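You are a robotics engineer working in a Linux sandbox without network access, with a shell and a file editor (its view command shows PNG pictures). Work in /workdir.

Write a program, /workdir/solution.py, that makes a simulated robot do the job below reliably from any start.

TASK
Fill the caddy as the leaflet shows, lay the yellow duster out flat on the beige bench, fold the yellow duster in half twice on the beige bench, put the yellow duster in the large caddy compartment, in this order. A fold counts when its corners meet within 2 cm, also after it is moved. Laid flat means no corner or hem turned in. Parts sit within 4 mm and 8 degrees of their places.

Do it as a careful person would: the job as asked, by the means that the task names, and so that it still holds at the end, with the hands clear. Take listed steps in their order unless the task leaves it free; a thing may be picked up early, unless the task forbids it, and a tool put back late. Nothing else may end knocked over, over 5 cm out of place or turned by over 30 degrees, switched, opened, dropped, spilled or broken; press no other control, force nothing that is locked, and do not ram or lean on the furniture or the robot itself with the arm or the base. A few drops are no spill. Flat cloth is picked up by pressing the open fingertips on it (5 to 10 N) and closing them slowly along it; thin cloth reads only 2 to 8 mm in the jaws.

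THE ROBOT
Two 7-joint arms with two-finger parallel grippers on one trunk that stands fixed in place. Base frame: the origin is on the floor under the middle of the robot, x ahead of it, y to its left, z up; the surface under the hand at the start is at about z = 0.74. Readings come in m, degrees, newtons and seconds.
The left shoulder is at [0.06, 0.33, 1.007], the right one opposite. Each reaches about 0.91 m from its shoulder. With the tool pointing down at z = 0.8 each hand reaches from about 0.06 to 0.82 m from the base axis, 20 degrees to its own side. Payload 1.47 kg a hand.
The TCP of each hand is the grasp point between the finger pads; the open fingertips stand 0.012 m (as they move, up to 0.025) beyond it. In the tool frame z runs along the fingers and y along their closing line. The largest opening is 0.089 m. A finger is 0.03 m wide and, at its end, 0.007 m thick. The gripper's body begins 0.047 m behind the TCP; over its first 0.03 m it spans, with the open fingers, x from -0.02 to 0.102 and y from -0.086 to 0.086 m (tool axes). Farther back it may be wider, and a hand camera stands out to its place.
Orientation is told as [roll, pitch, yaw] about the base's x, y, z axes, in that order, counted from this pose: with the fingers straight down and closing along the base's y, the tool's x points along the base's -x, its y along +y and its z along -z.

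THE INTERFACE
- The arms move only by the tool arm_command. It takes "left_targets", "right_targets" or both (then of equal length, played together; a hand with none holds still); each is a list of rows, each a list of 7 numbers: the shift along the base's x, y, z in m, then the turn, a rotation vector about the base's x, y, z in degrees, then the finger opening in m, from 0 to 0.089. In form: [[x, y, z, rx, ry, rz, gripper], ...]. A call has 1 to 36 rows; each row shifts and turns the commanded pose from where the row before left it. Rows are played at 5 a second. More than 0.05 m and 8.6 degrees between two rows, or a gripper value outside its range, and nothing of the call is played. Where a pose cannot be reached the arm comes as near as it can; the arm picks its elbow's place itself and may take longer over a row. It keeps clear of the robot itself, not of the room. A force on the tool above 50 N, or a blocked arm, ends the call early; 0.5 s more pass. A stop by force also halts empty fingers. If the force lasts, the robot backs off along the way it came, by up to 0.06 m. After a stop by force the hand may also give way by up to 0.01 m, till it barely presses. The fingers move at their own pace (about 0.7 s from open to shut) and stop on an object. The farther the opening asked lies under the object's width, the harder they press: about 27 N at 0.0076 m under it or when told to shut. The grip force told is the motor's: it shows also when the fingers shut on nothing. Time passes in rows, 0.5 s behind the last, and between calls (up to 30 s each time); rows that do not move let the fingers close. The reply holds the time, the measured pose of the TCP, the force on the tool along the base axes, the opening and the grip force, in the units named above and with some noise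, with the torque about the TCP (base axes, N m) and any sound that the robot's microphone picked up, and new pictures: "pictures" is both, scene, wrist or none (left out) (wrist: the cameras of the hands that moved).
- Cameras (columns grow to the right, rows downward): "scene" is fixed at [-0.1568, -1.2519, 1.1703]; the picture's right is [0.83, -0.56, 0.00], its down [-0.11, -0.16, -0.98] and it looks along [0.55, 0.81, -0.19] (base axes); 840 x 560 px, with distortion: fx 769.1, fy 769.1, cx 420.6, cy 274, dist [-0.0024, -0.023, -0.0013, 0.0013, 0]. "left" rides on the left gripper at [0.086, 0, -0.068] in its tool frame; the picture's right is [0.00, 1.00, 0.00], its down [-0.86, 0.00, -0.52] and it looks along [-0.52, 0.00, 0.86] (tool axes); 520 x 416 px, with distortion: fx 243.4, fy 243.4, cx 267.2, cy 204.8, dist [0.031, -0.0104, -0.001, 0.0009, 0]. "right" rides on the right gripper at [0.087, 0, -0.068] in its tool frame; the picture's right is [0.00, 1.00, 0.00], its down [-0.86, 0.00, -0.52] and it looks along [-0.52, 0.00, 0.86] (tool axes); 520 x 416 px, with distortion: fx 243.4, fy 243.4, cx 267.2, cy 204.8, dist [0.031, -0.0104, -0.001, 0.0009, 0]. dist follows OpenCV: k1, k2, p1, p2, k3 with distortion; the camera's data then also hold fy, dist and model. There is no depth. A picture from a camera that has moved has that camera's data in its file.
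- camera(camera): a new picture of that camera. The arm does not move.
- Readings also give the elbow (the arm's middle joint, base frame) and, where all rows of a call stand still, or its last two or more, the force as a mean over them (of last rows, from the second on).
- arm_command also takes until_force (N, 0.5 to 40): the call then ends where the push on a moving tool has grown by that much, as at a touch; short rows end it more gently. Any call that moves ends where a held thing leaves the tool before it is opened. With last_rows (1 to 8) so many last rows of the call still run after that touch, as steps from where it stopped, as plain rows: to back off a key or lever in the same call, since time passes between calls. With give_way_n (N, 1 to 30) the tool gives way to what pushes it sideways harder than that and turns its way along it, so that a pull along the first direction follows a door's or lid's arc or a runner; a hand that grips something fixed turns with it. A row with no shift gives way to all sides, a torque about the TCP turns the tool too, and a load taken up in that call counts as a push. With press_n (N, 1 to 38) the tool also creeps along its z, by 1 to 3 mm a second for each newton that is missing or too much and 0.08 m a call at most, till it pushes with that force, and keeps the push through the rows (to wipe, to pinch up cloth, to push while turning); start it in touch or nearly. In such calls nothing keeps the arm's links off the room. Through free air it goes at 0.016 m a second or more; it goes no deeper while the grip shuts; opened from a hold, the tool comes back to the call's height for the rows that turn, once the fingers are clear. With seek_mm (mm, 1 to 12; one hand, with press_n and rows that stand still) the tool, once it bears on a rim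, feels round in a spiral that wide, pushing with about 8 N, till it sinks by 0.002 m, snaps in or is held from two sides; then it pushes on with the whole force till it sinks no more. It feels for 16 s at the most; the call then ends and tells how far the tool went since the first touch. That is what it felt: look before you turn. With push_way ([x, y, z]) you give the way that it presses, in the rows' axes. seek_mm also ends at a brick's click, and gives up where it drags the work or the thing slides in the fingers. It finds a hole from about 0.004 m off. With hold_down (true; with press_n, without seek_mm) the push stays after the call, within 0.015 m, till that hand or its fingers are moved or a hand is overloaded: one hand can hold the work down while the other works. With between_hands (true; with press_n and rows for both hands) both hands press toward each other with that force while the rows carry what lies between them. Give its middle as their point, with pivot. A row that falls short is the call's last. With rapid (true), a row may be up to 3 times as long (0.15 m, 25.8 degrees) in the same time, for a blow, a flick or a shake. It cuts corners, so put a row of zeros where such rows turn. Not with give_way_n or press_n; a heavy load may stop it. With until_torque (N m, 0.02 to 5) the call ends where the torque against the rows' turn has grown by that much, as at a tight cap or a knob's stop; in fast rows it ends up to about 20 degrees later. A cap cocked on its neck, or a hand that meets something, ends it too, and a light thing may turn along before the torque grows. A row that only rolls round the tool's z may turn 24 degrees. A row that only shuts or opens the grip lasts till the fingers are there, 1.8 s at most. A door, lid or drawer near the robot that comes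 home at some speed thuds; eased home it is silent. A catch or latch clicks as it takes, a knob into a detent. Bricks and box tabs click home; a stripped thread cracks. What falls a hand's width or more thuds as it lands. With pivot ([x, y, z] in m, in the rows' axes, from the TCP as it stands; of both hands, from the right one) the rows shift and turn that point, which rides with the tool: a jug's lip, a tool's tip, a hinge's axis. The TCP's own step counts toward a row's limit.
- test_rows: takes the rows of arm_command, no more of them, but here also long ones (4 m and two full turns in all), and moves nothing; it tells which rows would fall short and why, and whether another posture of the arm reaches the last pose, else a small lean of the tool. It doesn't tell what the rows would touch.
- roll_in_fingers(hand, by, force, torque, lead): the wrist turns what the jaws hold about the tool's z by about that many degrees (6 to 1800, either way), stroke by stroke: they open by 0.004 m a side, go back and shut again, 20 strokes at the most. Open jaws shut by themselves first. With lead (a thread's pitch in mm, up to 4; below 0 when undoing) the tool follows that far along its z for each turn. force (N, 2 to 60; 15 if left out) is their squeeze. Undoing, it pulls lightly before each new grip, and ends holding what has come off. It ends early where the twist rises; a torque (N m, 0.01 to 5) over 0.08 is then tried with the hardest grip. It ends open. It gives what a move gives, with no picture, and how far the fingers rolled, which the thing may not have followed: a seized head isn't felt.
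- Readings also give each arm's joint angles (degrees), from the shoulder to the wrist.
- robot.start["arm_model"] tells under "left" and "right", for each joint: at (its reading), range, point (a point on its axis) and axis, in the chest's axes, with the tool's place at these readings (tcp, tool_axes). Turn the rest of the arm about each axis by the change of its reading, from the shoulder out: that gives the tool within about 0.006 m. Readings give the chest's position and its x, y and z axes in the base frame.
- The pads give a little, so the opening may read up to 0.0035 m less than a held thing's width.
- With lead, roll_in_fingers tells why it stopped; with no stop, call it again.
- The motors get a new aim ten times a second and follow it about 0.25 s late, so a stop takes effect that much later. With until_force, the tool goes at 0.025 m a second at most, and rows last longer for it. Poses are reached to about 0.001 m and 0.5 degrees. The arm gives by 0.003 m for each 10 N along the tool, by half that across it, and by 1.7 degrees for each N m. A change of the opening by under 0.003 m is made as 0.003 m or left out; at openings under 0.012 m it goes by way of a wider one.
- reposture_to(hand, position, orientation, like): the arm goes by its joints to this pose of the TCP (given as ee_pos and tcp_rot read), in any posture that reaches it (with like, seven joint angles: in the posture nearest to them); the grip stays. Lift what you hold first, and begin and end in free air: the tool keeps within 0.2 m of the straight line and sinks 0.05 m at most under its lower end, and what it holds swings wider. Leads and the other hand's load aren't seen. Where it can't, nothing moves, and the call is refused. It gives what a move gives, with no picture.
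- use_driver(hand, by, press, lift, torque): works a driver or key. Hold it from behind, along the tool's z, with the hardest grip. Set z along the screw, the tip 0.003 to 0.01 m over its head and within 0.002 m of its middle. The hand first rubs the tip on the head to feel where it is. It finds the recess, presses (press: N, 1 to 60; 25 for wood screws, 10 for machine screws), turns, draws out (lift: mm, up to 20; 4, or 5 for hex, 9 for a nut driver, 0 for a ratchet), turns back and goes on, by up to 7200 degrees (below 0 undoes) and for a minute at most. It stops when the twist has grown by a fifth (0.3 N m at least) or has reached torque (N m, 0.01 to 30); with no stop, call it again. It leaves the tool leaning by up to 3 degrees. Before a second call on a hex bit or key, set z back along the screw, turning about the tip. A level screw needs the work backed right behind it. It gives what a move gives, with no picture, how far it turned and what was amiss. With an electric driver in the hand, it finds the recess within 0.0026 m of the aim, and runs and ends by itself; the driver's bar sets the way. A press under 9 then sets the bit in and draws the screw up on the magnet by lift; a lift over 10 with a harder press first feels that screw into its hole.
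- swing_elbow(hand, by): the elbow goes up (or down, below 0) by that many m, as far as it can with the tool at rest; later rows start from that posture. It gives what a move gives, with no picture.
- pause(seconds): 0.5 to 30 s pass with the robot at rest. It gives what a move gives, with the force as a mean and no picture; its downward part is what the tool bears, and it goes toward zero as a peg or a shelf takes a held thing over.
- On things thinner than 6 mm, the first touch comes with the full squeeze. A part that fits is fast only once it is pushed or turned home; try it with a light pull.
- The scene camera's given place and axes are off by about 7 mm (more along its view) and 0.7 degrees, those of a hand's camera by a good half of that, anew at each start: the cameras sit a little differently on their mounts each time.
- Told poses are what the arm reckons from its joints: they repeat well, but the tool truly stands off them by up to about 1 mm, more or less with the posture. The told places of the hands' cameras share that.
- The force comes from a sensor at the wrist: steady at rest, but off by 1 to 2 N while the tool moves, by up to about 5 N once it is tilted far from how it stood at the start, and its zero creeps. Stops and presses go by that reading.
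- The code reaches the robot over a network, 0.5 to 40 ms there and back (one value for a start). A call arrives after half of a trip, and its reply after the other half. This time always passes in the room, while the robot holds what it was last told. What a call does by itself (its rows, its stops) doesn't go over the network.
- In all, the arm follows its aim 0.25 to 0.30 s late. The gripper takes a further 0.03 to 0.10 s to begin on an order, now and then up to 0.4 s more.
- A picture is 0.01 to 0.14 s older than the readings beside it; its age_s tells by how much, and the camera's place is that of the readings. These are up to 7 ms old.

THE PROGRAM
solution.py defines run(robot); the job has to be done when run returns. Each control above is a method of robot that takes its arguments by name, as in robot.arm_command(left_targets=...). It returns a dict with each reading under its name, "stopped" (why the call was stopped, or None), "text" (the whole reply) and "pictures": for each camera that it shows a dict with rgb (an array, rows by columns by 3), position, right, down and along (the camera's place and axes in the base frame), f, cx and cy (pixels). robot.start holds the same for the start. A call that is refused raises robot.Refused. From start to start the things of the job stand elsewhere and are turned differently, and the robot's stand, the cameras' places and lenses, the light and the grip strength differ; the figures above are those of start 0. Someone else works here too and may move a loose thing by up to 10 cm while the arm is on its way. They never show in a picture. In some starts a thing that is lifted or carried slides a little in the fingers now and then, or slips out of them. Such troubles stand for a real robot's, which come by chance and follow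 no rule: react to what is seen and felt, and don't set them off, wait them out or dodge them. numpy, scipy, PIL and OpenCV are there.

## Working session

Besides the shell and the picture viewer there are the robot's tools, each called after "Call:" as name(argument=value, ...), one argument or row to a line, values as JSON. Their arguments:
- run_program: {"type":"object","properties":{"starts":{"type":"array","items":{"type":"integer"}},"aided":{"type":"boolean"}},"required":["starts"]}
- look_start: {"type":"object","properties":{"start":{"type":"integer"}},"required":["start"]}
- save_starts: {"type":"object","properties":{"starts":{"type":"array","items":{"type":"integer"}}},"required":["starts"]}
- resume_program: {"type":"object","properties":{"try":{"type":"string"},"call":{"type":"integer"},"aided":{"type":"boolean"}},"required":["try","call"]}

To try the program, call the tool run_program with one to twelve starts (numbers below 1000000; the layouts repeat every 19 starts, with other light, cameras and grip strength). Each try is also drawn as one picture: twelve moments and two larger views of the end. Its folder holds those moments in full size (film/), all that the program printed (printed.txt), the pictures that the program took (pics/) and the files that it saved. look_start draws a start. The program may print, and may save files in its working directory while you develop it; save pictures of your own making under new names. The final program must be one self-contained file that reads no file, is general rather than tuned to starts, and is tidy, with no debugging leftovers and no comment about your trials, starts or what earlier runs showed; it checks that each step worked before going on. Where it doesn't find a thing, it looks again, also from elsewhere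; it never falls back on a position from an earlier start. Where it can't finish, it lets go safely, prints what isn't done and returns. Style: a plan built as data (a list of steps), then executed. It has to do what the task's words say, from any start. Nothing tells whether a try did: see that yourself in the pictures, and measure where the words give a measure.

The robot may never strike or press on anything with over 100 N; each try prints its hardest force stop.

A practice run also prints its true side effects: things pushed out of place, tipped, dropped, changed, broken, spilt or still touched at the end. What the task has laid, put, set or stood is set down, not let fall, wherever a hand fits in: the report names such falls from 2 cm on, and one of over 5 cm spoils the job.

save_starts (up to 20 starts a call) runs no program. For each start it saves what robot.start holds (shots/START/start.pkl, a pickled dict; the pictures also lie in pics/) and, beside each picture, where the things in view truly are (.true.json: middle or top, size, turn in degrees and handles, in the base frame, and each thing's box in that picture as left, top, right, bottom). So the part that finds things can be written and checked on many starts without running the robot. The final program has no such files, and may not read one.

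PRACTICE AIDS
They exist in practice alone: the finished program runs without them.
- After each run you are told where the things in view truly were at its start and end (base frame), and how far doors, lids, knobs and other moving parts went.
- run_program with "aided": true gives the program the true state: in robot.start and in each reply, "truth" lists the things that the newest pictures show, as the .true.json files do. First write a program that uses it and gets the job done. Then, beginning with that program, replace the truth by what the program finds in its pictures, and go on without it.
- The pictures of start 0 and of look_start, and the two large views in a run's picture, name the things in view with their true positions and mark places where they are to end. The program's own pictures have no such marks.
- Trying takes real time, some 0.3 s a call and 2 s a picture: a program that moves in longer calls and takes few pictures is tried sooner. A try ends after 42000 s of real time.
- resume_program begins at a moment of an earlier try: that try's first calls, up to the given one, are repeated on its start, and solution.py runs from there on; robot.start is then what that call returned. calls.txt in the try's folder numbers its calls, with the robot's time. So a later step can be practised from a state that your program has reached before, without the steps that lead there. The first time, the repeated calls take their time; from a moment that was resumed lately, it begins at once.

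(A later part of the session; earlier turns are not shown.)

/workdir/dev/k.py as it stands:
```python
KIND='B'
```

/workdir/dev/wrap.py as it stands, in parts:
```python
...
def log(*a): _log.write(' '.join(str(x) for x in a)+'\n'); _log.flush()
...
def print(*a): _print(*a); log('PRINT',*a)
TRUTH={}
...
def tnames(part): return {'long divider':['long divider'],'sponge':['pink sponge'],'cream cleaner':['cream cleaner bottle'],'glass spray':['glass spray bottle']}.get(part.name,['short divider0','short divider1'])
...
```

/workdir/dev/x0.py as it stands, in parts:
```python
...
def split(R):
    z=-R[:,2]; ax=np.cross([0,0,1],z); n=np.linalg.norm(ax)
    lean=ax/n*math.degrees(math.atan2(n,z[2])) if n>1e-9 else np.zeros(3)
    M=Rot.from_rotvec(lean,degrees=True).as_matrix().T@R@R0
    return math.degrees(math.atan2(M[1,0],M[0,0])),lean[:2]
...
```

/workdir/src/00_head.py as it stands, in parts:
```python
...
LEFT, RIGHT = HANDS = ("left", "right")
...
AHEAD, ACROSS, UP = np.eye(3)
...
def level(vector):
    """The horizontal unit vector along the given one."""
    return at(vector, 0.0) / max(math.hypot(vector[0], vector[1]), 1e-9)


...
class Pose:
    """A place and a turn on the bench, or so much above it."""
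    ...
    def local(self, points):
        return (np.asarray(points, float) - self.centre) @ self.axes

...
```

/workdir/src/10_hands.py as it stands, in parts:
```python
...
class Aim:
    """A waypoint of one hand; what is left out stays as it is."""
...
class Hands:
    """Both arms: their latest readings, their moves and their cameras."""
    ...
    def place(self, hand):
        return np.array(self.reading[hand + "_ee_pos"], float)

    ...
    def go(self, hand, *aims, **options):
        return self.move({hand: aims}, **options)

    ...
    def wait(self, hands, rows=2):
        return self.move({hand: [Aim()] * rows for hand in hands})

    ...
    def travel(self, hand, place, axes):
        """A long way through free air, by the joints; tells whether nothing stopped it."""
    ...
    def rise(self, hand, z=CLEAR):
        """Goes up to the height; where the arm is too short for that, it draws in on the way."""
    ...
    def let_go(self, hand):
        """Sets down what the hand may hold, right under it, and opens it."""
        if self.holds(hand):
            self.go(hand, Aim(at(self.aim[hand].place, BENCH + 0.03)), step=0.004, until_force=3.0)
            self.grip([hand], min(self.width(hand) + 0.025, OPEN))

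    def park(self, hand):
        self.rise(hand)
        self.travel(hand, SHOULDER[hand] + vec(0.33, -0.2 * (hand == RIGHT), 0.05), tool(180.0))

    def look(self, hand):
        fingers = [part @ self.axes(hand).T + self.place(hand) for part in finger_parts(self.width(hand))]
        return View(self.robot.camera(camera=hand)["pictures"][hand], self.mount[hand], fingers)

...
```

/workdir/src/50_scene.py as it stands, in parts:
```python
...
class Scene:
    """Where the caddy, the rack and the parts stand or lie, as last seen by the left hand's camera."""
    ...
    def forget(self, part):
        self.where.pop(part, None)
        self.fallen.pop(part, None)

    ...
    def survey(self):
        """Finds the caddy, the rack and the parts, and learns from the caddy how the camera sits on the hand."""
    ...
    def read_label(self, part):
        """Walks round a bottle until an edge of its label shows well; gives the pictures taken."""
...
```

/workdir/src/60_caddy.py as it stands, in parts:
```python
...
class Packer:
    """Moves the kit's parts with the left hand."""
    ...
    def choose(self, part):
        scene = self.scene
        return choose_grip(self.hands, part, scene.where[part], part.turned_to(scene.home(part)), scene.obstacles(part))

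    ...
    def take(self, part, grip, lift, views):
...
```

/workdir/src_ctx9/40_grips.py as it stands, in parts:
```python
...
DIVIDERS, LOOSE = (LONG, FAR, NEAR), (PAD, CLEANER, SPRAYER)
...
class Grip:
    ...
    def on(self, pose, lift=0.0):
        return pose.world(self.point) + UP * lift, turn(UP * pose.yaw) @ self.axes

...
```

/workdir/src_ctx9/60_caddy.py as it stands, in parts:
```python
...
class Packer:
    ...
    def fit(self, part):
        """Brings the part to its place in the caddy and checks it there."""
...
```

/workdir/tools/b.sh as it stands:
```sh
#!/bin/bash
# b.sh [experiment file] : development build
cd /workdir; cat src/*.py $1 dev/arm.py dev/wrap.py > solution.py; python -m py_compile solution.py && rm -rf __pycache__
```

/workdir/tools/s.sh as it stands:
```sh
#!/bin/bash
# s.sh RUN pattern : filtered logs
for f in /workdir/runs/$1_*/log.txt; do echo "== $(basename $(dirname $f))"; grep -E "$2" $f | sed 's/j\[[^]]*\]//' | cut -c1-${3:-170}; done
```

```bash
cd /workdir && cat > dev/d.py <<'E'
def drop(H,S,P,part,f):
    views=S.read_label(part) if part.shape.round else []
    ch=P.choose(part)
    if ch is None: log('NOGRIP',part.name); return
    grip,goal,lift=ch; pose=S.where[part]
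    P.take(part,grip,lift if f>0.25 else max(0.035,lift*f/0.25),views)
    v=UP*0.003
    if f>0.25:
        s=min((f-0.25)/0.4,1); mid=Pose(*(pose.centre+(goal.centre-pose.centre)*s)[:2],goal.yaw if s>0.5 else pose.yaw)
        H.travel(LEFT,*grip.on(mid,lift)); v=level(goal.centre-pose.centre)*0.012*(s<1)
    if f>0.65:
        H.go(LEFT,Aim(*grip.on(goal,lift+(0.035+0.03*(part in DIVIDERS)-lift)*(f-0.65)/0.35))); v=-UP*0.003
    p=H.aim[LEFT].place
    H.go(LEFT,Aim(p+v),*[Aim(p+v*k,None,grip.jaws.width+0.008) for k in (2,3,4)])
    H.wait([LEFT],3); H.rise(LEFT); H.look(LEFT); S.forget(part)
    log('DROP',part.name,round(f,2),[(np.round(S.caddy.local(TRUTH[n]['centre'])*1000-(0,0,740)).astype(int).tolist(),TRUTH[n]['yaw'],TRUTH[n]['tilt']) for n in tnames(part) if n in TRUTH])
def run(robot):
    H=Hands(robot); S=Scene(H); P=Packer(H,S)
    rng=np.random.default_rng(int(abs(H.place(LEFT)).sum()*1e4)+int(robot.start['pictures']['left']['f']*100))
    H.park(RIGHT); S.survey()
    for part in PARTS_TRIED:
        try:
            if rng.random()<CHANCE[part in LOOSE] and part in S.where: drop(H,S,P,part,rng.uniform(0.05,F_MAX))
        except Lost: S.forget(part)
        try: P.fit(part); log('FITTED',part.name,round(robot.clock))
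        except Exception as e:
            log('FAILED',part.name,repr(e),'' if isinstance(e,Trouble) else _tb.format_exc()); H.let_go(LEFT)
            if part in DIVIDERS: break
    H.park(LEFT)
E
echo "PARTS_TRIED=DIVIDERS+LOOSE; CHANCE=(0.6,0.7); F_MAX=0.9" > dev/k.py
python -m pyflakes --version 2>/dev/null; cat > tools/names.py <<'E'
"""undefined global names and unused definitions in the final build"""
import glob,dis,builtins,re,ast
src=''.join(l for f in sorted(glob.glob('/workdir/src/*.py')) for l in open(f) if '#DEV' not in l)
g={}; code=compile(src,'s','exec'); exec(code,g)
def walk(c):
    for i in dis.get_instructions(c):
        if i.opname=='LOAD_GLOBAL' and i.argval not in g and not hasattr(builtins,i.argval): print('undefined',i.argval,c.co_name)
    for k in c.co_consts:
        if hasattr(k,'co_code'): walk(k)
walk(code)
names={n.name for n in ast.walk(ast.parse(src)) if isinstance(n,(ast.FunctionDef,ast.ClassDef))}|{k for k in g if not k.startswith('__')}
print('unused',[n for n in names if len(re.findall(r'\b'+n+r'\b',src))<2 and not n.startswith('__')])
print('lines',src.count('\n'),'long',[l[:40] for l in src.split('\n') if len(l)>120])
E
python tools/names.py; tools/b.sh "dev/d.py dev/k.py"
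```

```text
unused ['on_level']
lines 2285 long []
```

Call:
run_program(
  starts=[150,151,152,153,154,155],
  aided=true,
)

```text
start 150: the program ran to its end; ended at 780 s after 520 calls; force stops 0; side effects: none; picture: runs/066_start150/film.png
truly, at the start (base frame, m): caddy middle [0.513, 0.381, 0.765], turned -91.0 degrees; long divider middle [0.344, 0.36, 0.765], turned -90.0 degrees; short divider middle [0.379, 0.426, 0.765], turned -90.0 degrees; short divider middle [0.379, 0.294, 0.765], turned -90.0 degrees; glass spray bottle middle [0.29, 0.2, 0.816], turned 93.0 degrees; cream cleaner bottle middle [0.281, 0.456, 0.811], turned 11.0 degrees; pink sponge middle [0.293, 0.306, 0.77], turned -90.0 degrees; yellow duster middle [0.421, -0.046, 0.754], its own corners [[0.487, 0.004, 0.741], [0.531, -0.066, 0.748], [0.316, -0.07, 0.741], [0.348, 0.083, 0.741]], 41% lying open; beige bench top [0.53, -0.33, 0.74], turned -90.0 degrees; large caddy compartment top [0.514, 0.435, 0.743], turned -91.0 degrees; leaflet middle [0.736, 0.365, 0.873], turned -90.0 degrees
truly, at the end (base frame, m): caddy middle [0.509, 0.365, 0.765], turned -89.0 degrees; long divider middle [0.51, 0.319, 0.766], turned -179.0 degrees; short divider middle [0.477, 0.264, 0.766], turned 91.0 degrees; short divider middle [0.545, 0.265, 0.766], turned -89.0 degrees; glass spray bottle middle [0.579, 0.265, 0.82], turned -91.0 degrees; cream cleaner bottle middle [0.511, 0.265, 0.815], turned -90.0 degrees; pink sponge middle [0.442, 0.262, 0.774], turned -89.0 degrees; yellow duster middle [0.421, -0.046, 0.754], its own corners [[0.487, 0.004, 0.741], [0.531, -0.066, 0.748], [0.316, -0.07, 0.741], [0.348, 0.083, 0.741]], 41% lying open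; beige bench top [0.53, -0.33, 0.74], turned -90.0 degrees; large caddy compartment top [0.508, 0.419, 0.743], turned -89.0 degrees; leaflet middle [0.736, 0.365, 0.873], turned -90.0 degrees
Looking again: the far short divider is not in the hand.

start 151: the program ran to its end; ended at 1570 s after 1042 calls; force stops 0; side effects: none; picture: runs/066_start151/film.png
truly, at the start (base frame, m): caddy middle [0.66, 0.4, 0.765], turned -88.0 degrees; long divider middle [0.494, 0.36, 0.765], turned -90.0 degrees; short divider middle [0.529, 0.426, 0.765], turned -90.0 degrees; short divider middle [0.529, 0.294, 0.765], turned -90.0 degrees; glass spray bottle middle [0.42, 0.34, 0.816], turned -147.0 degrees; cream cleaner bottle middle [0.502, 0.583, 0.811], turned 12.0 degrees; pink sponge middle [0.426, 0.461, 0.77], turned 109.0 degrees; yellow duster middle [0.647, -0.094, 0.753], its own corners [[0.719, -0.029, 0.741], [0.767, -0.117, 0.741], [0.55, -0.074, 0.741], [0.622, 0.025, 0.743]], 37% lying open; beige bench top [0.68, -0.33, 0.74], turned -90.0 degrees; large caddy compartment top [0.658, 0.454, 0.743], turned -88.0 degrees
truly, at the end (base frame, m): caddy middle [0.572, 0.225, 0.776], turned -77.0 degrees; long divider middle [0.582, 0.18, 0.776], turned -167.0 degrees; short divider middle [0.549, 0.103, 0.759], turned 178.0 degrees; short divider middle [0.627, 0.134, 0.773], turned -77.0 degrees; glass spray bottle middle [0.415, 0.338, 0.816], turned -151.0 degrees; pink sponge middle [0.384, 0.508, 0.77], turned 111.0 degrees; yellow duster middle [0.647, -0.094, 0.753], its own corners [[0.719, -0.029, 0.741], [0.767, -0.117, 0.741], [0.55, -0.074, 0.741], [0.622, 0.025, 0.743]], 37% lying open; beige bench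 top [0.68, -0.33, 0.74], turned -90.0 degrees; large caddy compartment top [0.558, 0.277, 0.756], turned -77.0 degrees
Looking again: the near short divider is not in the hand.
Looking again: the near short divider is not in the hand.
Looking again: the near short divider is not in the hand.
Looking again: the fingers do not get down round the near short divider.
Looking again: the fingers do not get down round the near short divider.
Looking again: the fingers do not get down round the near short divider.
Looking again: the fingers do not get down round the near short divider.

start 152: the program ran to its end; ended at 967 s after 618 calls; force stops 0; side effects: none; picture: runs/066_start152/film.png
truly, at the start (base frame, m): caddy middle [0.663, 0.256, 0.765], turned -90.0 degrees; long divider middle [0.494, 0.26, 0.765], turned -90.0 degrees; short divider middle [0.529, 0.326, 0.765], turned -90.0 degrees; short divider middle [0.529, 0.194, 0.765], turned -90.0 degrees; glass spray bottle middle [0.418, 0.305, 0.816], turned 104.0 degrees; cream cleaner bottle middle [0.545, 0.462, 0.811], turned -123.0 degrees; pink sponge middle [0.414, 0.115, 0.77], turned 27.0 degrees; yellow duster middle [0.604, -0.171, 0.756], its own corners [[0.657, -0.09, 0.742], [0.719, -0.166, 0.741], [0.494, -0.203, 0.741], [0.604, -0.07, 0.745]], 33% lying open; beige bench top [0.68, -0.43, 0.74], turned -90.0 degrees; large caddy compartment top [0.663, 0.31, 0.743], turned -90.0 degrees
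truly, at the end (base frame, m): caddy middle [0.663, 0.255, 0.765], turned -90.0 degrees; long divider middle [0.662, 0.209, 0.766], turned 0.0 degrees; short divider middle [0.529, 0.326, 0.765], turned -90.0 degrees; short divider middle [0.479, 0.024, 0.741], turned -26.0 degrees; glass spray bottle middle [0.418, 0.305, 0.816], turned 104.0 degrees; cream cleaner bottle middle [0.545, 0.462, 0.811], turned -123.0 degrees; pink sponge middle [0.414, 0.115, 0.77], turned 27.0 degrees; yellow duster middle [0.604, -0.171, 0.756], its own corners [[0.657, -0.09, 0.742], [0.719, -0.166, 0.741], [0.494, -0.203, 0.741], [0.604, -0.07, 0.745]], 33% lying open; beige bench top [0.68, -0.43, 0.74], turned -90.0 degrees
Looking again: the far short divider is not in the hand.
Looking again: the far short divider is not in the hand.
Looking again: the far short divider is not in the hand.
Looking again: the far short divider is not in the hand.
Looking again: the far short divider is not in the hand.
Looking again: the far short divider is not in the hand.
Looking again: the far short divider is not in the hand.
Looking again: the far short divider is not in the hand.
Looking again: the far short divider is not in the hand.
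Looking again: the far short divider is not in the hand.
Looking again: the far short divider is not in the hand.

start 153: the program ran to its end; ended at 1659 s after 1102 calls; force stops 0; side effects: none; picture: runs/066_start153/film.png
truly, at the start (base frame, m): caddy middle [0.52, 0.41, 0.765], turned -90.0 degrees; long divider middle [0.344, 0.41, 0.765], turned -90.0 degrees; short divider middle [0.379, 0.476, 0.765], turned -90.0 degrees; short divider middle [0.379, 0.344, 0.765], turned -90.0 degrees; glass spray bottle middle [0.267, 0.348, 0.816], turned -33.0 degrees; cream cleaner bottle middle [0.356, 0.6, 0.811], turned -24.0 degrees; pink sponge middle [0.293, 0.475, 0.77], turned -78.0 degrees; yellow duster middle [0.482, -0.068, 0.754], its own corners [[0.515, 0.018, 0.741], [0.594, -0.031, 0.745], [0.425, -0.221, 0.741], [0.361, 0.003, 0.741]], 40% lying open; beige bench top [0.53, -0.28, 0.74], turned -90.0 degrees; large caddy compartment top [0.52, 0.464, 0.743], turned -90.0 degrees; leaflet middle [0.734, 0.41, 0.873], turned -90.0 degrees
truly, at the end (base frame, m): caddy middle [0.554, 0.414, 0.765], turned -90.0 degrees; long divider middle [0.554, 0.368, 0.766], turned 0.0 degrees; short divider middle [0.52, 0.312, 0.766], turned -90.0 degrees; short divider middle [0.588, 0.312, 0.766], turned 90.0 degrees; glass spray bottle middle [0.62, 0.313, 0.82], turned -91.0 degrees; cream cleaner bottle middle [0.554, 0.314, 0.815], turned -89.0 degrees; pink sponge middle [0.487, 0.312, 0.774], turned -90.0 degrees; yellow duster middle [0.482, -0.068, 0.754], its own corners [[0.515, 0.018, 0.741], [0.594, -0.031, 0.745], [0.425, -0.221, 0.741], [0.361, 0.003, 0.741]], 40% lying open; beige bench top [0.53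, -0.28, 0.74], turned -90.0 degrees; large caddy compartment top [0.554, 0.468, 0.743], turned -90.0 degrees; leaflet middle [0.754, 0.411, 0.873], turned -90.0 degrees
Looking again: the long divider is not in the hand.
Looking again: the long divider is not in the hand.
Looking again: the long divider is not in the hand.
Looking again: the long divider is not in the hand.
Looking again: the long divider is not in the hand.
Looking again: the glass spray is not where it was.
Looking again: the glass spray is not where it was.
Looking again: the glass spray is not where it was.
Looking again: the glass spray is not where it was.
Looking again: the glass spray is not where it was.
Looking again: the glass spray is not where it was.

start 154: the program ran to its end; ended at 817 s after 566 calls; force stops 0; side effects: none; picture: runs/066_start154/film.png
truly, at the start (base frame, m): caddy middle [0.67, 0.46, 0.765], turned -90.0 degrees; long divider middle [0.494, 0.46, 0.765], turned -90.0 degrees; short divider middle [0.529, 0.526, 0.765], turned -90.0 degrees; short divider middle [0.529, 0.394, 0.765], turned -90.0 degrees; glass spray bottle middle [0.426, 0.304, 0.816], turned 151.0 degrees; cream cleaner bottle middle [0.435, 0.617, 0.811], turned 155.0 degrees; pink sponge middle [0.424, 0.471, 0.77], turned -117.0 degrees; yellow duster middle [0.633, 0.038, 0.753], its own corners [[0.687, 0.105, 0.741], [0.752, 0.04, 0.741], [0.507, 0.006, 0.741], [0.592, 0.151, 0.741]], 39% lying open; beige bench top [0.68, -0.23, 0.74], turned -90.0 degrees; large caddy compartment top [0.67, 0.514, 0.743], turned -90.0 degrees
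truly, at the end (base frame, m): caddy middle [0.668, 0.453, 0.765], turned -90.0 degrees; long divider middle [0.668, 0.407, 0.766], turned -180.0 degrees; short divider middle [0.634, 0.351, 0.766], turned -90.0 degrees; short divider middle [0.702, 0.351, 0.766], turned -90.0 degrees; glass spray bottle middle [0.735, 0.353, 0.82], turned -89.0 degrees; cream cleaner bottle middle [0.669, 0.353, 0.815], turned -89.0 degrees; pink sponge middle [0.6, 0.352, 0.774], turned -90.0 degrees; yellow duster middle [0.626, 0.03, 0.754], its own corners [[0.66, 0.082, 0.741], [0.75, 0.042, 0.742], [0.507, 0.006, 0.741], [0.587, 0.15, 0.741]], 39% lying open; beige bench top [0.68, -0.23, 0.74], turned -90.0 degrees; large caddy compartment top [0.668, 0.507, 0.743], turned -90.0 degrees

start 155: the program ran to its end; ended at 983 s after 633 calls; force stops 0; side effects: none; picture: runs/066_start155/film.png
truly, at the start (base frame, m): caddy middle [0.561, 0.49, 0.765], turned -89.0 degrees; long divider middle [0.394, 0.46, 0.765], turned -90.0 degrees; short divider middle [0.429, 0.526, 0.765], turned -90.0 degrees; short divider middle [0.429, 0.394, 0.765], turned -90.0 degrees; glass spray bottle middle [0.333, 0.311, 0.816], turned -95.0 degrees; cream cleaner bottle middle [0.339, 0.668, 0.811], turned 144.0 degrees; pink sponge middle [0.331, 0.466, 0.77], turned -115.0 degrees; yellow duster middle [0.487, 0.067, 0.755], its own corners [[0.545, 0.135, 0.741], [0.602, 0.048, 0.741], [0.378, 0.067, 0.741], [0.434, 0.191, 0.741]], 37% lying open; beige bench top [0.58, -0.23, 0.74], turned -90.0 degrees; large caddy compartment top [0.56, 0.544, 0.743], turned -89.0 degrees
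truly, at the end (base frame, m): caddy middle [0.604, 0.505, 0.765], turned -90.0 degrees; long divider middle [0.605, 0.459, 0.766], turned -180.0 degrees; short divider middle [0.429, 0.526, 0.765], turned -90.0 degrees; short divider middle [0.611, 0.406, 0.745], turned -90.0 degrees; glass spray bottle middle [0.333, 0.311, 0.816], turned -95.0 degrees; cream cleaner bottle middle [0.339, 0.668, 0.811], turned 144.0 degrees; pink sponge middle [0.331, 0.466, 0.77], turned -115.0 degrees; yellow duster middle [0.487, 0.067, 0.755], its own corners [[0.545, 0.135, 0.741], [0.602, 0.048, 0.741], [0.378, 0.067, 0.741], [0.434, 0.191, 0.741]], 37% lying open; beige bench top [0.58, -0.23, 0.74], turned -90.0 degrees; large caddy compartment top [0.604, 0.559, 0.743], turned -90.0 degrees
Looking again: the far short divider is not in the hand.
Looking again: the far short divider is not in the hand.
Looking again: the far short divider is not in the hand.
Looking again: the far short divider is not in the hand.
Looking again: the far short divider is not in the hand.
Looking again: the far short divider is not in the hand.
Looking again: the far short divider is not in the hand.
Looking again: the far short divider is not in the hand.
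Looking again: the far short divider is not in the hand.
Looking again: the far short divider is not in the hand.
Looking again: the far short divider is not in the hand.
Looking again: the far short divider is not in the hand.
```

```bash
cd /workdir && tools/s.sh 066 '^(DROP|FITTED|FAILED|STUDY|DRAG|ASIDE|REACH|PRINT|LOST|Trace|[A-Za-z]*Error)' 130
```

```text
== 066_start150
FITTED long divider 74
LOST far short divider [0.3792 0.2946 0.8397] 0.0 18.9
PRINT Looking again: the far short divider is not in the hand.
STUDY far short divider at [0.374 0.293 0.769] err [-2.7 -1.6  4. ] tilt 3/10
FITTED far short divider 192
FITTED near short divider 241
DROP sponge 0.71 [([-66, -99, 34], -90.0, 0)]
STUDY sponge at [0.452 0.285 0.779] err [5.7 2.  5.3] tilt 168/0
DRAG sponge [-0.0104 -0.0386  0.    ] (30.000000000000018, array([-0.,  0.,  0.]))
REACH -0.0193 stopped in row 28 (left hand): the force on the tool changed by as much as was asked; the commanded pose now lies on
STUDY sponge at [0.449 0.268 0.773] err [ 4.7 -1.2 -0.5] tilt 173/0
DRAG sponge [-0.0104 -0.0386  0.    ] (30.00000000000003, array([ 0., -0.,  0.]))
REACH -0.0098 stopped in row 24 (left hand): the force on the tool changed by as much as was asked; the commanded pose now lies on
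STUDY sponge at [0.453 0.265 0.779] err [8.8 2.  4.7] tilt 165/0
DRAG sponge [-0.0104 -0.0386  0.    ] (30.00000000000001, array([-0., -0.,  0.]))
REACH -0.0188 stopped in row 28 (left hand): the force on the tool changed by as much as was asked; the commanded pose now lies on
STUDY sponge at [0.451 0.261 0.78 ] err [8.1 4.8 6.3] tilt 167/0
REACH 0.0004 None
STUDY sponge at [0.492 0.41  0.773] err [ 0.3 -4.3 -0.9] tilt 175/0
FAILED sponge Trouble('the sponge cannot be reached') 
DROP cream cleaner 0.77 [([0, -100, 75], -85.0, 0)]
STUDY cream cleaner at [0.511 0.259 0.815] err [-0.4 -5.1 -0.4] tilt 4/0
FITTED cream cleaner 720
FITTED glass spray 776
== 066_start151
DROP long divider 0.05 [([-165, -33, 25], -90.0, 10)]
STUDY long divider at [0.497 0.358 0.768] err [ 1.2 -1.8  2.8] tilt 173/10
FITTED long divider 152
DROP far short divider 0.89 [([-130, 32, 25], -90.0, 1), ([34, -100, 26], -88.0, 1)]
STUDY far short divider at [0.697 0.298 0.768] err [-0.9 -2.8  1.6] tilt 6/1
FITTED far short divider 377
DROP near short divider 0.66 [([-34, -98, 37], 92.0, 12), ([35, -101, 26], -88.0, 0)]
STUDY near short divider at [0.627 0.29  0.779] err [-2.1 -3.2  2.5] tilt 169/12
REACH 0.0001 None
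LOST near short divider [0.6286 0.285  0.836 ] 0.0 22.8
PRINT Looking again: the near short divider is not in the hand.
STUDY near short divider at [0.626 0.287 0.78 ] err [-0.8 -2.9  2.6] tilt 167/12
REACH -0.0005 None
STUDY near short divider at [0.463 0.146 0.765] err [ 0.4 -1.5  2.6] tilt 3/0
ASIDE near short divider [0.465  0.1459 0.762 ] (155.55125292609745, array([ 0., -0.,  0.]))
STUDY near short divider at [0.467 0.144 0.765] err [-0.2 -0.5  2.9] tilt 177/0
ASIDE near short divider [0.465  0.1459 0.762 ] (155.55125292609745, array([ 0., -0.,  0.]))
STUDY near short divider at [0.465 0.145 0.764] err [ 0.4 -1.1  2.5] tilt 177/0
ASIDE near short divider [0.465  0.1459 0.762 ] (155.55125292609745, array([ 0., -0.,  0.]))
STUDY near short divider at [0.465 0.145 0.765] err [ 0.3 -1.   3.1] tilt 2/0
ASIDE near short divider [0.465  0.1459 0.762 ] (155.55125292609742, array([ 0., -0.,  0.]))
STUDY near short divider at [0.465 0.145 0.765] err [ 0.3 -1.   2.9] tilt 177/0
LOST near short divider [0.5733 0.2195 0.8799] 0.0 22.9
PRINT Looking again: the near short divider is not in the hand.
STUDY near short divider at [0.549 0.201 0.756] err [0.3 1.2 0.7] tilt 96/79
STUDY sponge at [0.4   0.457 0.783] err [-1.9 -1.3  0.7] tilt 14/19
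REACH -0.0022 stopped in row 27 (left hand): the force on the tool changed by as much as was asked; the commanded pose now lies on
LOST near short divider [0.5263 0.2015 0.8728] 0.0 22.7
PRINT Looking again: the near short divider is not in the hand.
STUDY near short divider at [0.551 0.183 0.76 ] err [0.8 1.6 1.3] tilt 98/90
DRAG near short divider [-0.0104 -0.0386  0.    ] (-2.3212626399165978e-15, array([ 0., -0.,  0.]))
REACH -0.0126 stopped in row 26 (left hand): the force on the tool changed by as much as was asked; the commanded pose now lies on
STUDY near short divider at [0.548 0.17  0.761] err [1.7 1.4 1.9] tilt 83/90
DRAG near short divider [-0.0104 -0.0386  0.    ] (6.521740865396857e-15, array([0., 0., 0.]))
REACH -0.013 stopped in row 26 (left hand): the force on the tool changed by as much as was asked; the commanded pose now lies on 
STUDY near short divider at [0.546 0.159 0.761] err [0.9 1.7 2.4] tilt 99/90
REACH 0.0325 stopped in row 7 (left hand): the force on the tool changed by as much as was asked; the commanded pose now lies on t
PRINT Looking again: the fingers do not get down round the near short divider.
STUDY near short divider at [0.547 0.158 0.76 ] err [0.6 1.7 1.3] tilt 81/90
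DRAG near short divider [-0.0104 -0.0386  0.    ] (-2.3973591894975407e-15, array([-0., -0.,  0.]))
REACH -0.0204 None
STUDY near short divider at [0.546 0.146 0.762] err [2.  2.4 2.9] tilt 81/90
REACH 0.015 stopped in row 11 (left hand): the force on the tool changed by as much as was asked; the commanded pose now lies on t
PRINT Looking again: the fingers do not get down round the near short divider.
STUDY near short divider at [0.546 0.145 0.761] err [1.2 2.3 1.6] tilt 82/90
DRAG near short divider [-0.   -0.04  0.  ] (-1.6244890635214595e-14, array([ 0., -0.,  0.]))
REACH -0.0205 None
STUDY near short divider at [0.549 0.127 0.762] err [1.5 2.5 2.5] tilt 80/90
REACH 0.0148 stopped in row 12 (left hand): the force on the tool changed by as much as was asked; the commanded pose now lies on 
PRINT Looking again: the fingers do not get down round the near short divider.
STUDY near short divider at [0.549 0.125 0.76 ] err [1.  2.2 1.4] tilt 98/90
DRAG near short divider [-0.   -0.04  0.  ] (1.1853355798569503e-16, array([-0., -0.,  0.]))
REACH -0.0209 None
STUDY near short divider at [0.549 0.106 0.761] err [0.  2.2 2.3] tilt 99/90
REACH 0.015 stopped in row 11 (left hand): the force on the tool changed by as much as was asked; the commanded pose now lies on t
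PRINT Looking again: the fingers do not get down round the near short divider.
FAILED near short divider Trouble('the near short divider is not in its place') 
== 066_start152
FITTED long divider 77
DROP far short divider 0.22 [([-134, 71, 25], -90.0, 1), ([-131, -62, 25], -90.0, 10)]
STUDY far short divider at [0.54  0.194 0.792] err [ 7.8  1.  26.6] tilt 172/10
REACH -0.001 None
LOST far short divider [0.5433 0.1962 0.9108] 0.0 19.0
PRINT Looking again: the far short divider is not in the hand.
STUDY far short divider at [0.538 0.193 0.783] err [ 5.7 -0.2 18.2] tilt 156/10
REACH -0.0003 None
LOST far short divider [0.543  0.2111 0.9123] 0.0 19.8
PRINT Looking again: the far short divider is not in the hand.
STUDY far short divider at [0.538 0.193 0.784] err [ 5.7 -0.2 18.7] tilt 156/10
REACH -0.0003 None
LOST far short divider [0.543  0.2116 0.9119] 0.0 19.4
PRINT Looking again: the far short divider is not in the hand.
STUDY far short divider at [0.54  0.194 0.791] err [ 8.1  1.1 26.3] tilt 173/10
REACH -0.0014 None
LOST far short divider [0.5436 0.1958 0.9111] 0.0 19.9
PRINT Looking again: the far short divider is not in the hand.
STUDY far short divider at [0.54  0.195 0.792] err [ 7.9  1.8 26.6] tilt 7/10
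REACH -0.0007 None
LOST far short divider [0.5434 0.1961 0.9118] 0.0 20.0
PRINT Looking again: the far short divider is not in the hand.
STUDY far short divider at [0.537 0.193 0.783] err [ 5.5 -0.3 18.4] tilt 156/10
REACH -0.0001 None
LOST far short divider [0.5428 0.2113 0.913 ] 0.0 19.6
PRINT Looking again: the far short divider is not in the hand.
STUDY far short divider at [0.538 0.193 0.784] err [ 5.9  0.1 18.9] tilt 156/10
REACH -0.0004 None
LOST far short divider [0.543  0.2122 0.9126] 0.0 18.8
PRINT Looking again: the far short divider is not in the hand.
STUDY far short divider at [0.54  0.194 0.791] err [ 7.9  1.1 26.3] tilt 7/10
REACH -0.0011 None
LOST far short divider [0.5428 0.1956 0.9106] 0.0 19.6
PRINT Looking again: the far short divider is not in the hand.
STUDY far short divider at [0.54  0.194 0.792] err [ 8.   0.6 26.6] tilt 172/10
REACH -0.0009 None
LOST far short divider [0.5434 0.1955 0.9118] 0.0 19.4
PRINT Looking again: the far short divider is not in the hand.
STUDY far short divider at [0.538 0.192 0.782] err [ 5.8 -0.7 17.4] tilt 157/10
REACH -0.0009 None
LOST far short divider [0.541  0.1882 0.9026] 0.0 19.6
PRINT Looking again: the far short divider is not in the hand.
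STUDY far short divider at [0.538 0.193 0.785] err [ 5.7  0.2 19.6] tilt 24/10
REACH -0.0001 None
LOST far short divider [0.5427 0.2112 0.914 ] 0.0 19.2
PRINT Looking again: the far short divider is not in the hand.
STUDY far short divider at [0.538 0.193 0.782] err [ 5.7  0.1 16.6] tilt 158/10
REACH -0.0008 None
STUDY far short divider at [0.479 0.023 0.742] err [-0.4 -1.   0.7] tilt 89/90
FAILED far short divider Trouble('the far short divider is not in its place') 
== 066_start153
DROP long divider 0.36 [([-111, -15, 21], -90.0, 17)]
STUDY long divider at [0.41  0.393 0.765] err [ 1.5 -2.   3.6] tilt 167/17
DRAG long divider [0.04 0.   0.  ] (29.999999999999993, array([0., 0., 0.]))
REACH -0.0046 stopped in row 21 (left hand): the force on the tool changed by as much as was asked; the commanded pose now lies on
STUDY long divider at [0.414 0.395 0.745] err [2.8 0.4 3.7] tilt 87/90
DRAG long divider [0.04 0.   0.  ] (180.0, array([ 0., -0.,  0.]))
REACH -0.0144 stopped in row 26 (left hand): the force on the tool changed by as much as was asked; the commanded pose now lies on
STUDY long divider at [0.426 0.394 0.747] err [-1.7 -0.2  5.5] tilt 82/90
DRAG long divider [-0.   -0.04  0.  ] (29.999999999999996, array([ 0., -0.,  0.]))
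REACH -0.0157 stopped in row 27 (left hand): the force on the tool changed by as much as was asked; the commanded pose now lies on
STUDY long divider at [0.428 0.355 0.744] err [-0.  -0.3  3.2] tilt 95/90
DRAG long divider [-0.0104 -0.0386  0.    ] (180.0, array([-0., -0.,  0.]))
REACH -0.0154 stopped in row 27 (left hand): the force on the tool changed by as much as was asked; the commanded pose now lies on
STUDY long divider at [0.421 0.317 0.743] err [ 1.8 -0.1  2.3] tilt 92/90
DRAG long divider [-0.   -0.04  0.  ] (180.0, array([0., 0., 0.]))
REACH -0.0117 stopped in row 25 (left hand): the force on the tool changed by as much as was asked; the commanded pose now lies on
STUDY long divider at [0.42  0.278 0.742] err [0.7 0.1 0.8] tilt 87/90
REACH -0.003 stopped in row 28 (left hand): the force on the tool changed by as much as was asked; the commanded pose now lies on 
LOST long divider [0.4166 0.2282 0.8588] 0.0 19.7
PRINT Looking again: the long divider is not in the hand.
STUDY long divider at [0.427 0.279 0.744] err [ 0.2 -0.3  2.8] tilt 92/90
REACH -0.0036 stopped in row 28 (left hand): the force on the tool changed by as much as was asked; the commanded pose now lies on
LOST long divider [0.4296 0.2278 0.8576] 0.0 17.3
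PRINT Looking again: the long divider is not in the hand.
STUDY long divider at [0.425 0.28  0.744] err [ 0.3 -0.1  3.2] tilt 93/90
REACH -0.0028 stopped in row 27 (left hand): the force on the tool changed by as much as was asked; the commanded pose now lies on
LOST long divider [0.4296 0.2051 0.8582] 0.0 17.8
PRINT Looking again: the long divider is not in the hand.
STUDY long divider at [0.426 0.279 0.744] err [ 0.1 -0.5  2.6] tilt 89/90
REACH -0.0044 stopped in row 28 (left hand): the force on the tool changed by as much as was asked; the commanded pose now lies on
LOST long divider [0.4348 0.2052 0.8585] 0.0 19.3
PRINT Looking again: the long divider is not in the hand.
STUDY long divider at [0.426 0.283 0.744] err [-1.1  0.4  2.8] tilt 93/90
REACH -0.0032 stopped in row 27 (left hand): the force on the tool changed by as much as was asked; the commanded pose now lies on
LOST long divider [0.4315 0.2091 0.8589] 0.0 19.3
PRINT Looking again: the long divider is not in the hand.
STUDY long divider at [0.426 0.284 0.743] err [-0.2 -0.2  2.1] tilt 90/90
REACH -0.0045 stopped in row 28 (left hand): the force on the tool changed by as much as was asked; the commanded pose now lies on
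ASIDE long divider [0.3765 0.1753 0.762 ] (153.94537687348557, array([ 0., -0.,  0.]))
STUDY long divider at [0.376 0.174 0.765] err [-1.6  0.1  3.1] tilt 5/0
FITTED long divider 850
DROP far short divider 0.67 [([-175, 62, 25], -90.0, 1), ([34, -101, 26], 90.0, 0)]
STUDY far short divider at [0.588 0.311 0.771] err [ 0.3 -1.6  5. ] tilt 4/0
FITTED far short divider 938
FITTED near short divider 985
DROP sponge 0.19 [([-261, 62, 30], -79.0, 0)]
STUDY sponge at [0.295 0.476 0.769] err [ 1.1  0.7 -0.6] tilt 1/0
FITTED sponge 1098
FITTED cream cleaner 1181
STUDY glass spray at [0.265 0.347 0.818] err [-2.5 -0.7  2.4] tilt 2/0
PRINT Looking again: the glass spray is not where it was.
STUDY glass spray at [0.265 0.347 0.818] err [-2.1 -0.7  1.7] tilt 2/0
PRINT Looking again: the glass spray is not where it was.
STUDY glass spray at [0.265 0.348 0.817] err [-1.8 -0.5  1.1] tilt 3/0
PRINT Looking again: the glass spray is not where it was.
STUDY glass spray at [0.265 0.347 0.819] err [-1.8 -1.1  2.5] tilt 2/0
PRINT Looking again: the glass spray is not where it was.
STUDY glass spray at [0.265 0.347 0.819] err [-1.7 -0.7  3.3] tilt 2/0
PRINT Looking again: the glass spray is not where it was.
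STUDY glass spray at [0.265 0.347 0.819] err [-2.1 -0.6  2.7] tilt 2/0
PRINT Looking again: the glass spray is not where it was.
STUDY glass spray at [0.264 0.347 0.818] err [-2.5 -0.8  2.3] tilt 3/0
FITTED glass spray 1656
== 066_start154
FITTED long divider 76
FITTED far short divider 363
FITTED near short divider 415
FITTED sponge 457
FITTED cream cleaner 530
DROP glass spray 0.55 [([-40, -312, 23], 30.0, 90)]
STUDY glass spray at [0.632 0.137 0.762] err [ 2.3 -3.6 -1.1] tilt 91/90
REACH -0.0008 None
STUDY glass spray at [0.474 0.246 0.763] err [ 0.5 -4.9 -0.3] tilt 92/90
REACH -0.0007 None
STUDY glass spray at [0.461 0.247 0.817] err [0.1 0.4 0.8] tilt 1/0
FITTED glass spray 814
== 066_start155
DROP long divider 0.67 [([0, -46, 26], -179.0, 0)]
STUDY long divider at [0.551 0.446 0.769] err [-10.6   1.7   2.9] tilt 174/0
FITTED long divider 122
DROP far short divider 0.54 [([-131, 39, 25], -90.0, 1), ([4, -98, 5], -87.0, 90)]
STUDY far short divider at [0.567 0.39  0.744] err [ 0.2 -2.1 -0.9] tilt 95/90
REACH -0.0005 stopped in row 25 (left hand): the force on the tool changed by as much as was asked; the commanded pose now lies on
LOST far short divider [0.5651 0.366  0.8589] 0.0 22.8
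PRINT Looking again: the far short divider is not in the hand.
STUDY far short divider at [0.584 0.391 0.744] err [ 0.5 -2.1 -1.1] tilt 96/90
REACH 0.0005 stopped in row 25 (left hand): the force on the tool changed by as much as was asked; the commanded pose now lies on 
LOST far short divider [0.5822 0.3664 0.8591] 0.0 22.4
PRINT Looking again: the far short divider is not in the hand.
STUDY far short divider at [0.602 0.393 0.744] err [ 0.8 -2.3 -1.2] tilt 95/90
REACH -0.0001 stopped in row 24 (left hand): the force on the tool changed by as much as was asked; the commanded pose now lies on
LOST far short divider [0.6019 0.3691 0.8591] 0.0 21.6
PRINT Looking again: the far short divider is not in the hand.
STUDY far short divider at [0.606 0.395 0.744] err [ 0.7 -3.  -1.4] tilt 85/90
REACH 0.0003 stopped in row 25 (left hand): the force on the tool changed by as much as was asked; the commanded pose now lies on 
LOST far short divider [0.6053 0.3703 0.8584] 0.0 20.2
PRINT Looking again: the far short divider is not in the hand.
STUDY far short divider at [0.61  0.401 0.743] err [ 0.6 -2.2 -1.5] tilt 86/90
REACH -0.0001 stopped in row 25 (left hand): the force on the tool changed by as much as was asked; the commanded pose now lies on
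LOST far short divider [0.6073 0.3763 0.8586] 0.0 19.4
PRINT Looking again: the far short divider is not in the hand.
STUDY far short divider at [0.611 0.405 0.744] err [ 0.3 -2.8 -1.1] tilt 95/90
REACH -0.0 stopped in row 25 (left hand): the force on the tool changed by as much as was asked; the commanded pose now lies on th
LOST far short divider [0.6079 0.3811 0.8581] 0.0 22.6
PRINT Looking again: the far short divider is not in the hand.
STUDY far short divider at [0.61  0.405 0.744] err [ 0.3 -2.6 -1.2] tilt 95/90
REACH -0.0003 stopped in row 26 (left hand): the force on the tool changed by as much as was asked; the commanded pose now lies on
LOST far short divider [0.6078 0.3816 0.8593] 0.0 21.4
PRINT Looking again: the far short divider is not in the hand.
STUDY far short divider at [0.611 0.405 0.744] err [ 0.5 -2.6 -0.9] tilt 85/90
REACH -0.0002 stopped in row 25 (left hand): the force on the tool changed by as much as was asked; the commanded pose now lies on
LOST far short divider [0.6092 0.382  0.8588] 0.0 22.9
PRINT Looking again: the far short divider is not in the hand.
STUDY far short divider at [0.611 0.405 0.744] err [ 0.9 -2.5 -1.3] tilt 94/90
REACH -0.0003 stopped in row 25 (left hand): the force on the tool changed by as much as was asked; the commanded pose now lies on
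LOST far short divider [0.6068 0.3816 0.8579] 0.0 22.7
PRINT Looking again: the far short divider is not in the hand.
STUDY far short divider at [0.611 0.405 0.744] err [ 1.  -2.7 -1.4] tilt 86/90
REACH -0.0002 stopped in row 25 (left hand): the force on the tool changed by as much as was asked; the commanded pose now lies on
LOST far short divider [0.609  0.3809 0.8588] 0.0 22.4
PRINT Looking again: the far short divider is not in the hand.
STUDY far short divider at [0.611 0.405 0.744] err [ 1.3 -1.9 -1.1] tilt 94/90
REACH -0.0009 stopped in row 26 (left hand): the force on the tool changed by as much as was asked; the commanded pose now lies on
LOST far short divider [0.6089 0.3812 0.8594] 0.0 22.8
PRINT Looking again: the far short divider is not in the hand.
STUDY far short divider at [0.611 0.405 0.744] err [ 0.3 -2.3 -0.6] tilt 95/90
REACH -0.0008 stopped in row 25 (left hand): the force on the tool changed by as much as was asked; the commanded pose now lies on
LOST far short divider [0.6081 0.3807 0.8599] 0.0 21.0
PRINT Looking again: the far short divider is not in the hand.
FAILED far short divider Trouble('the far short divider is not in its place') 
```

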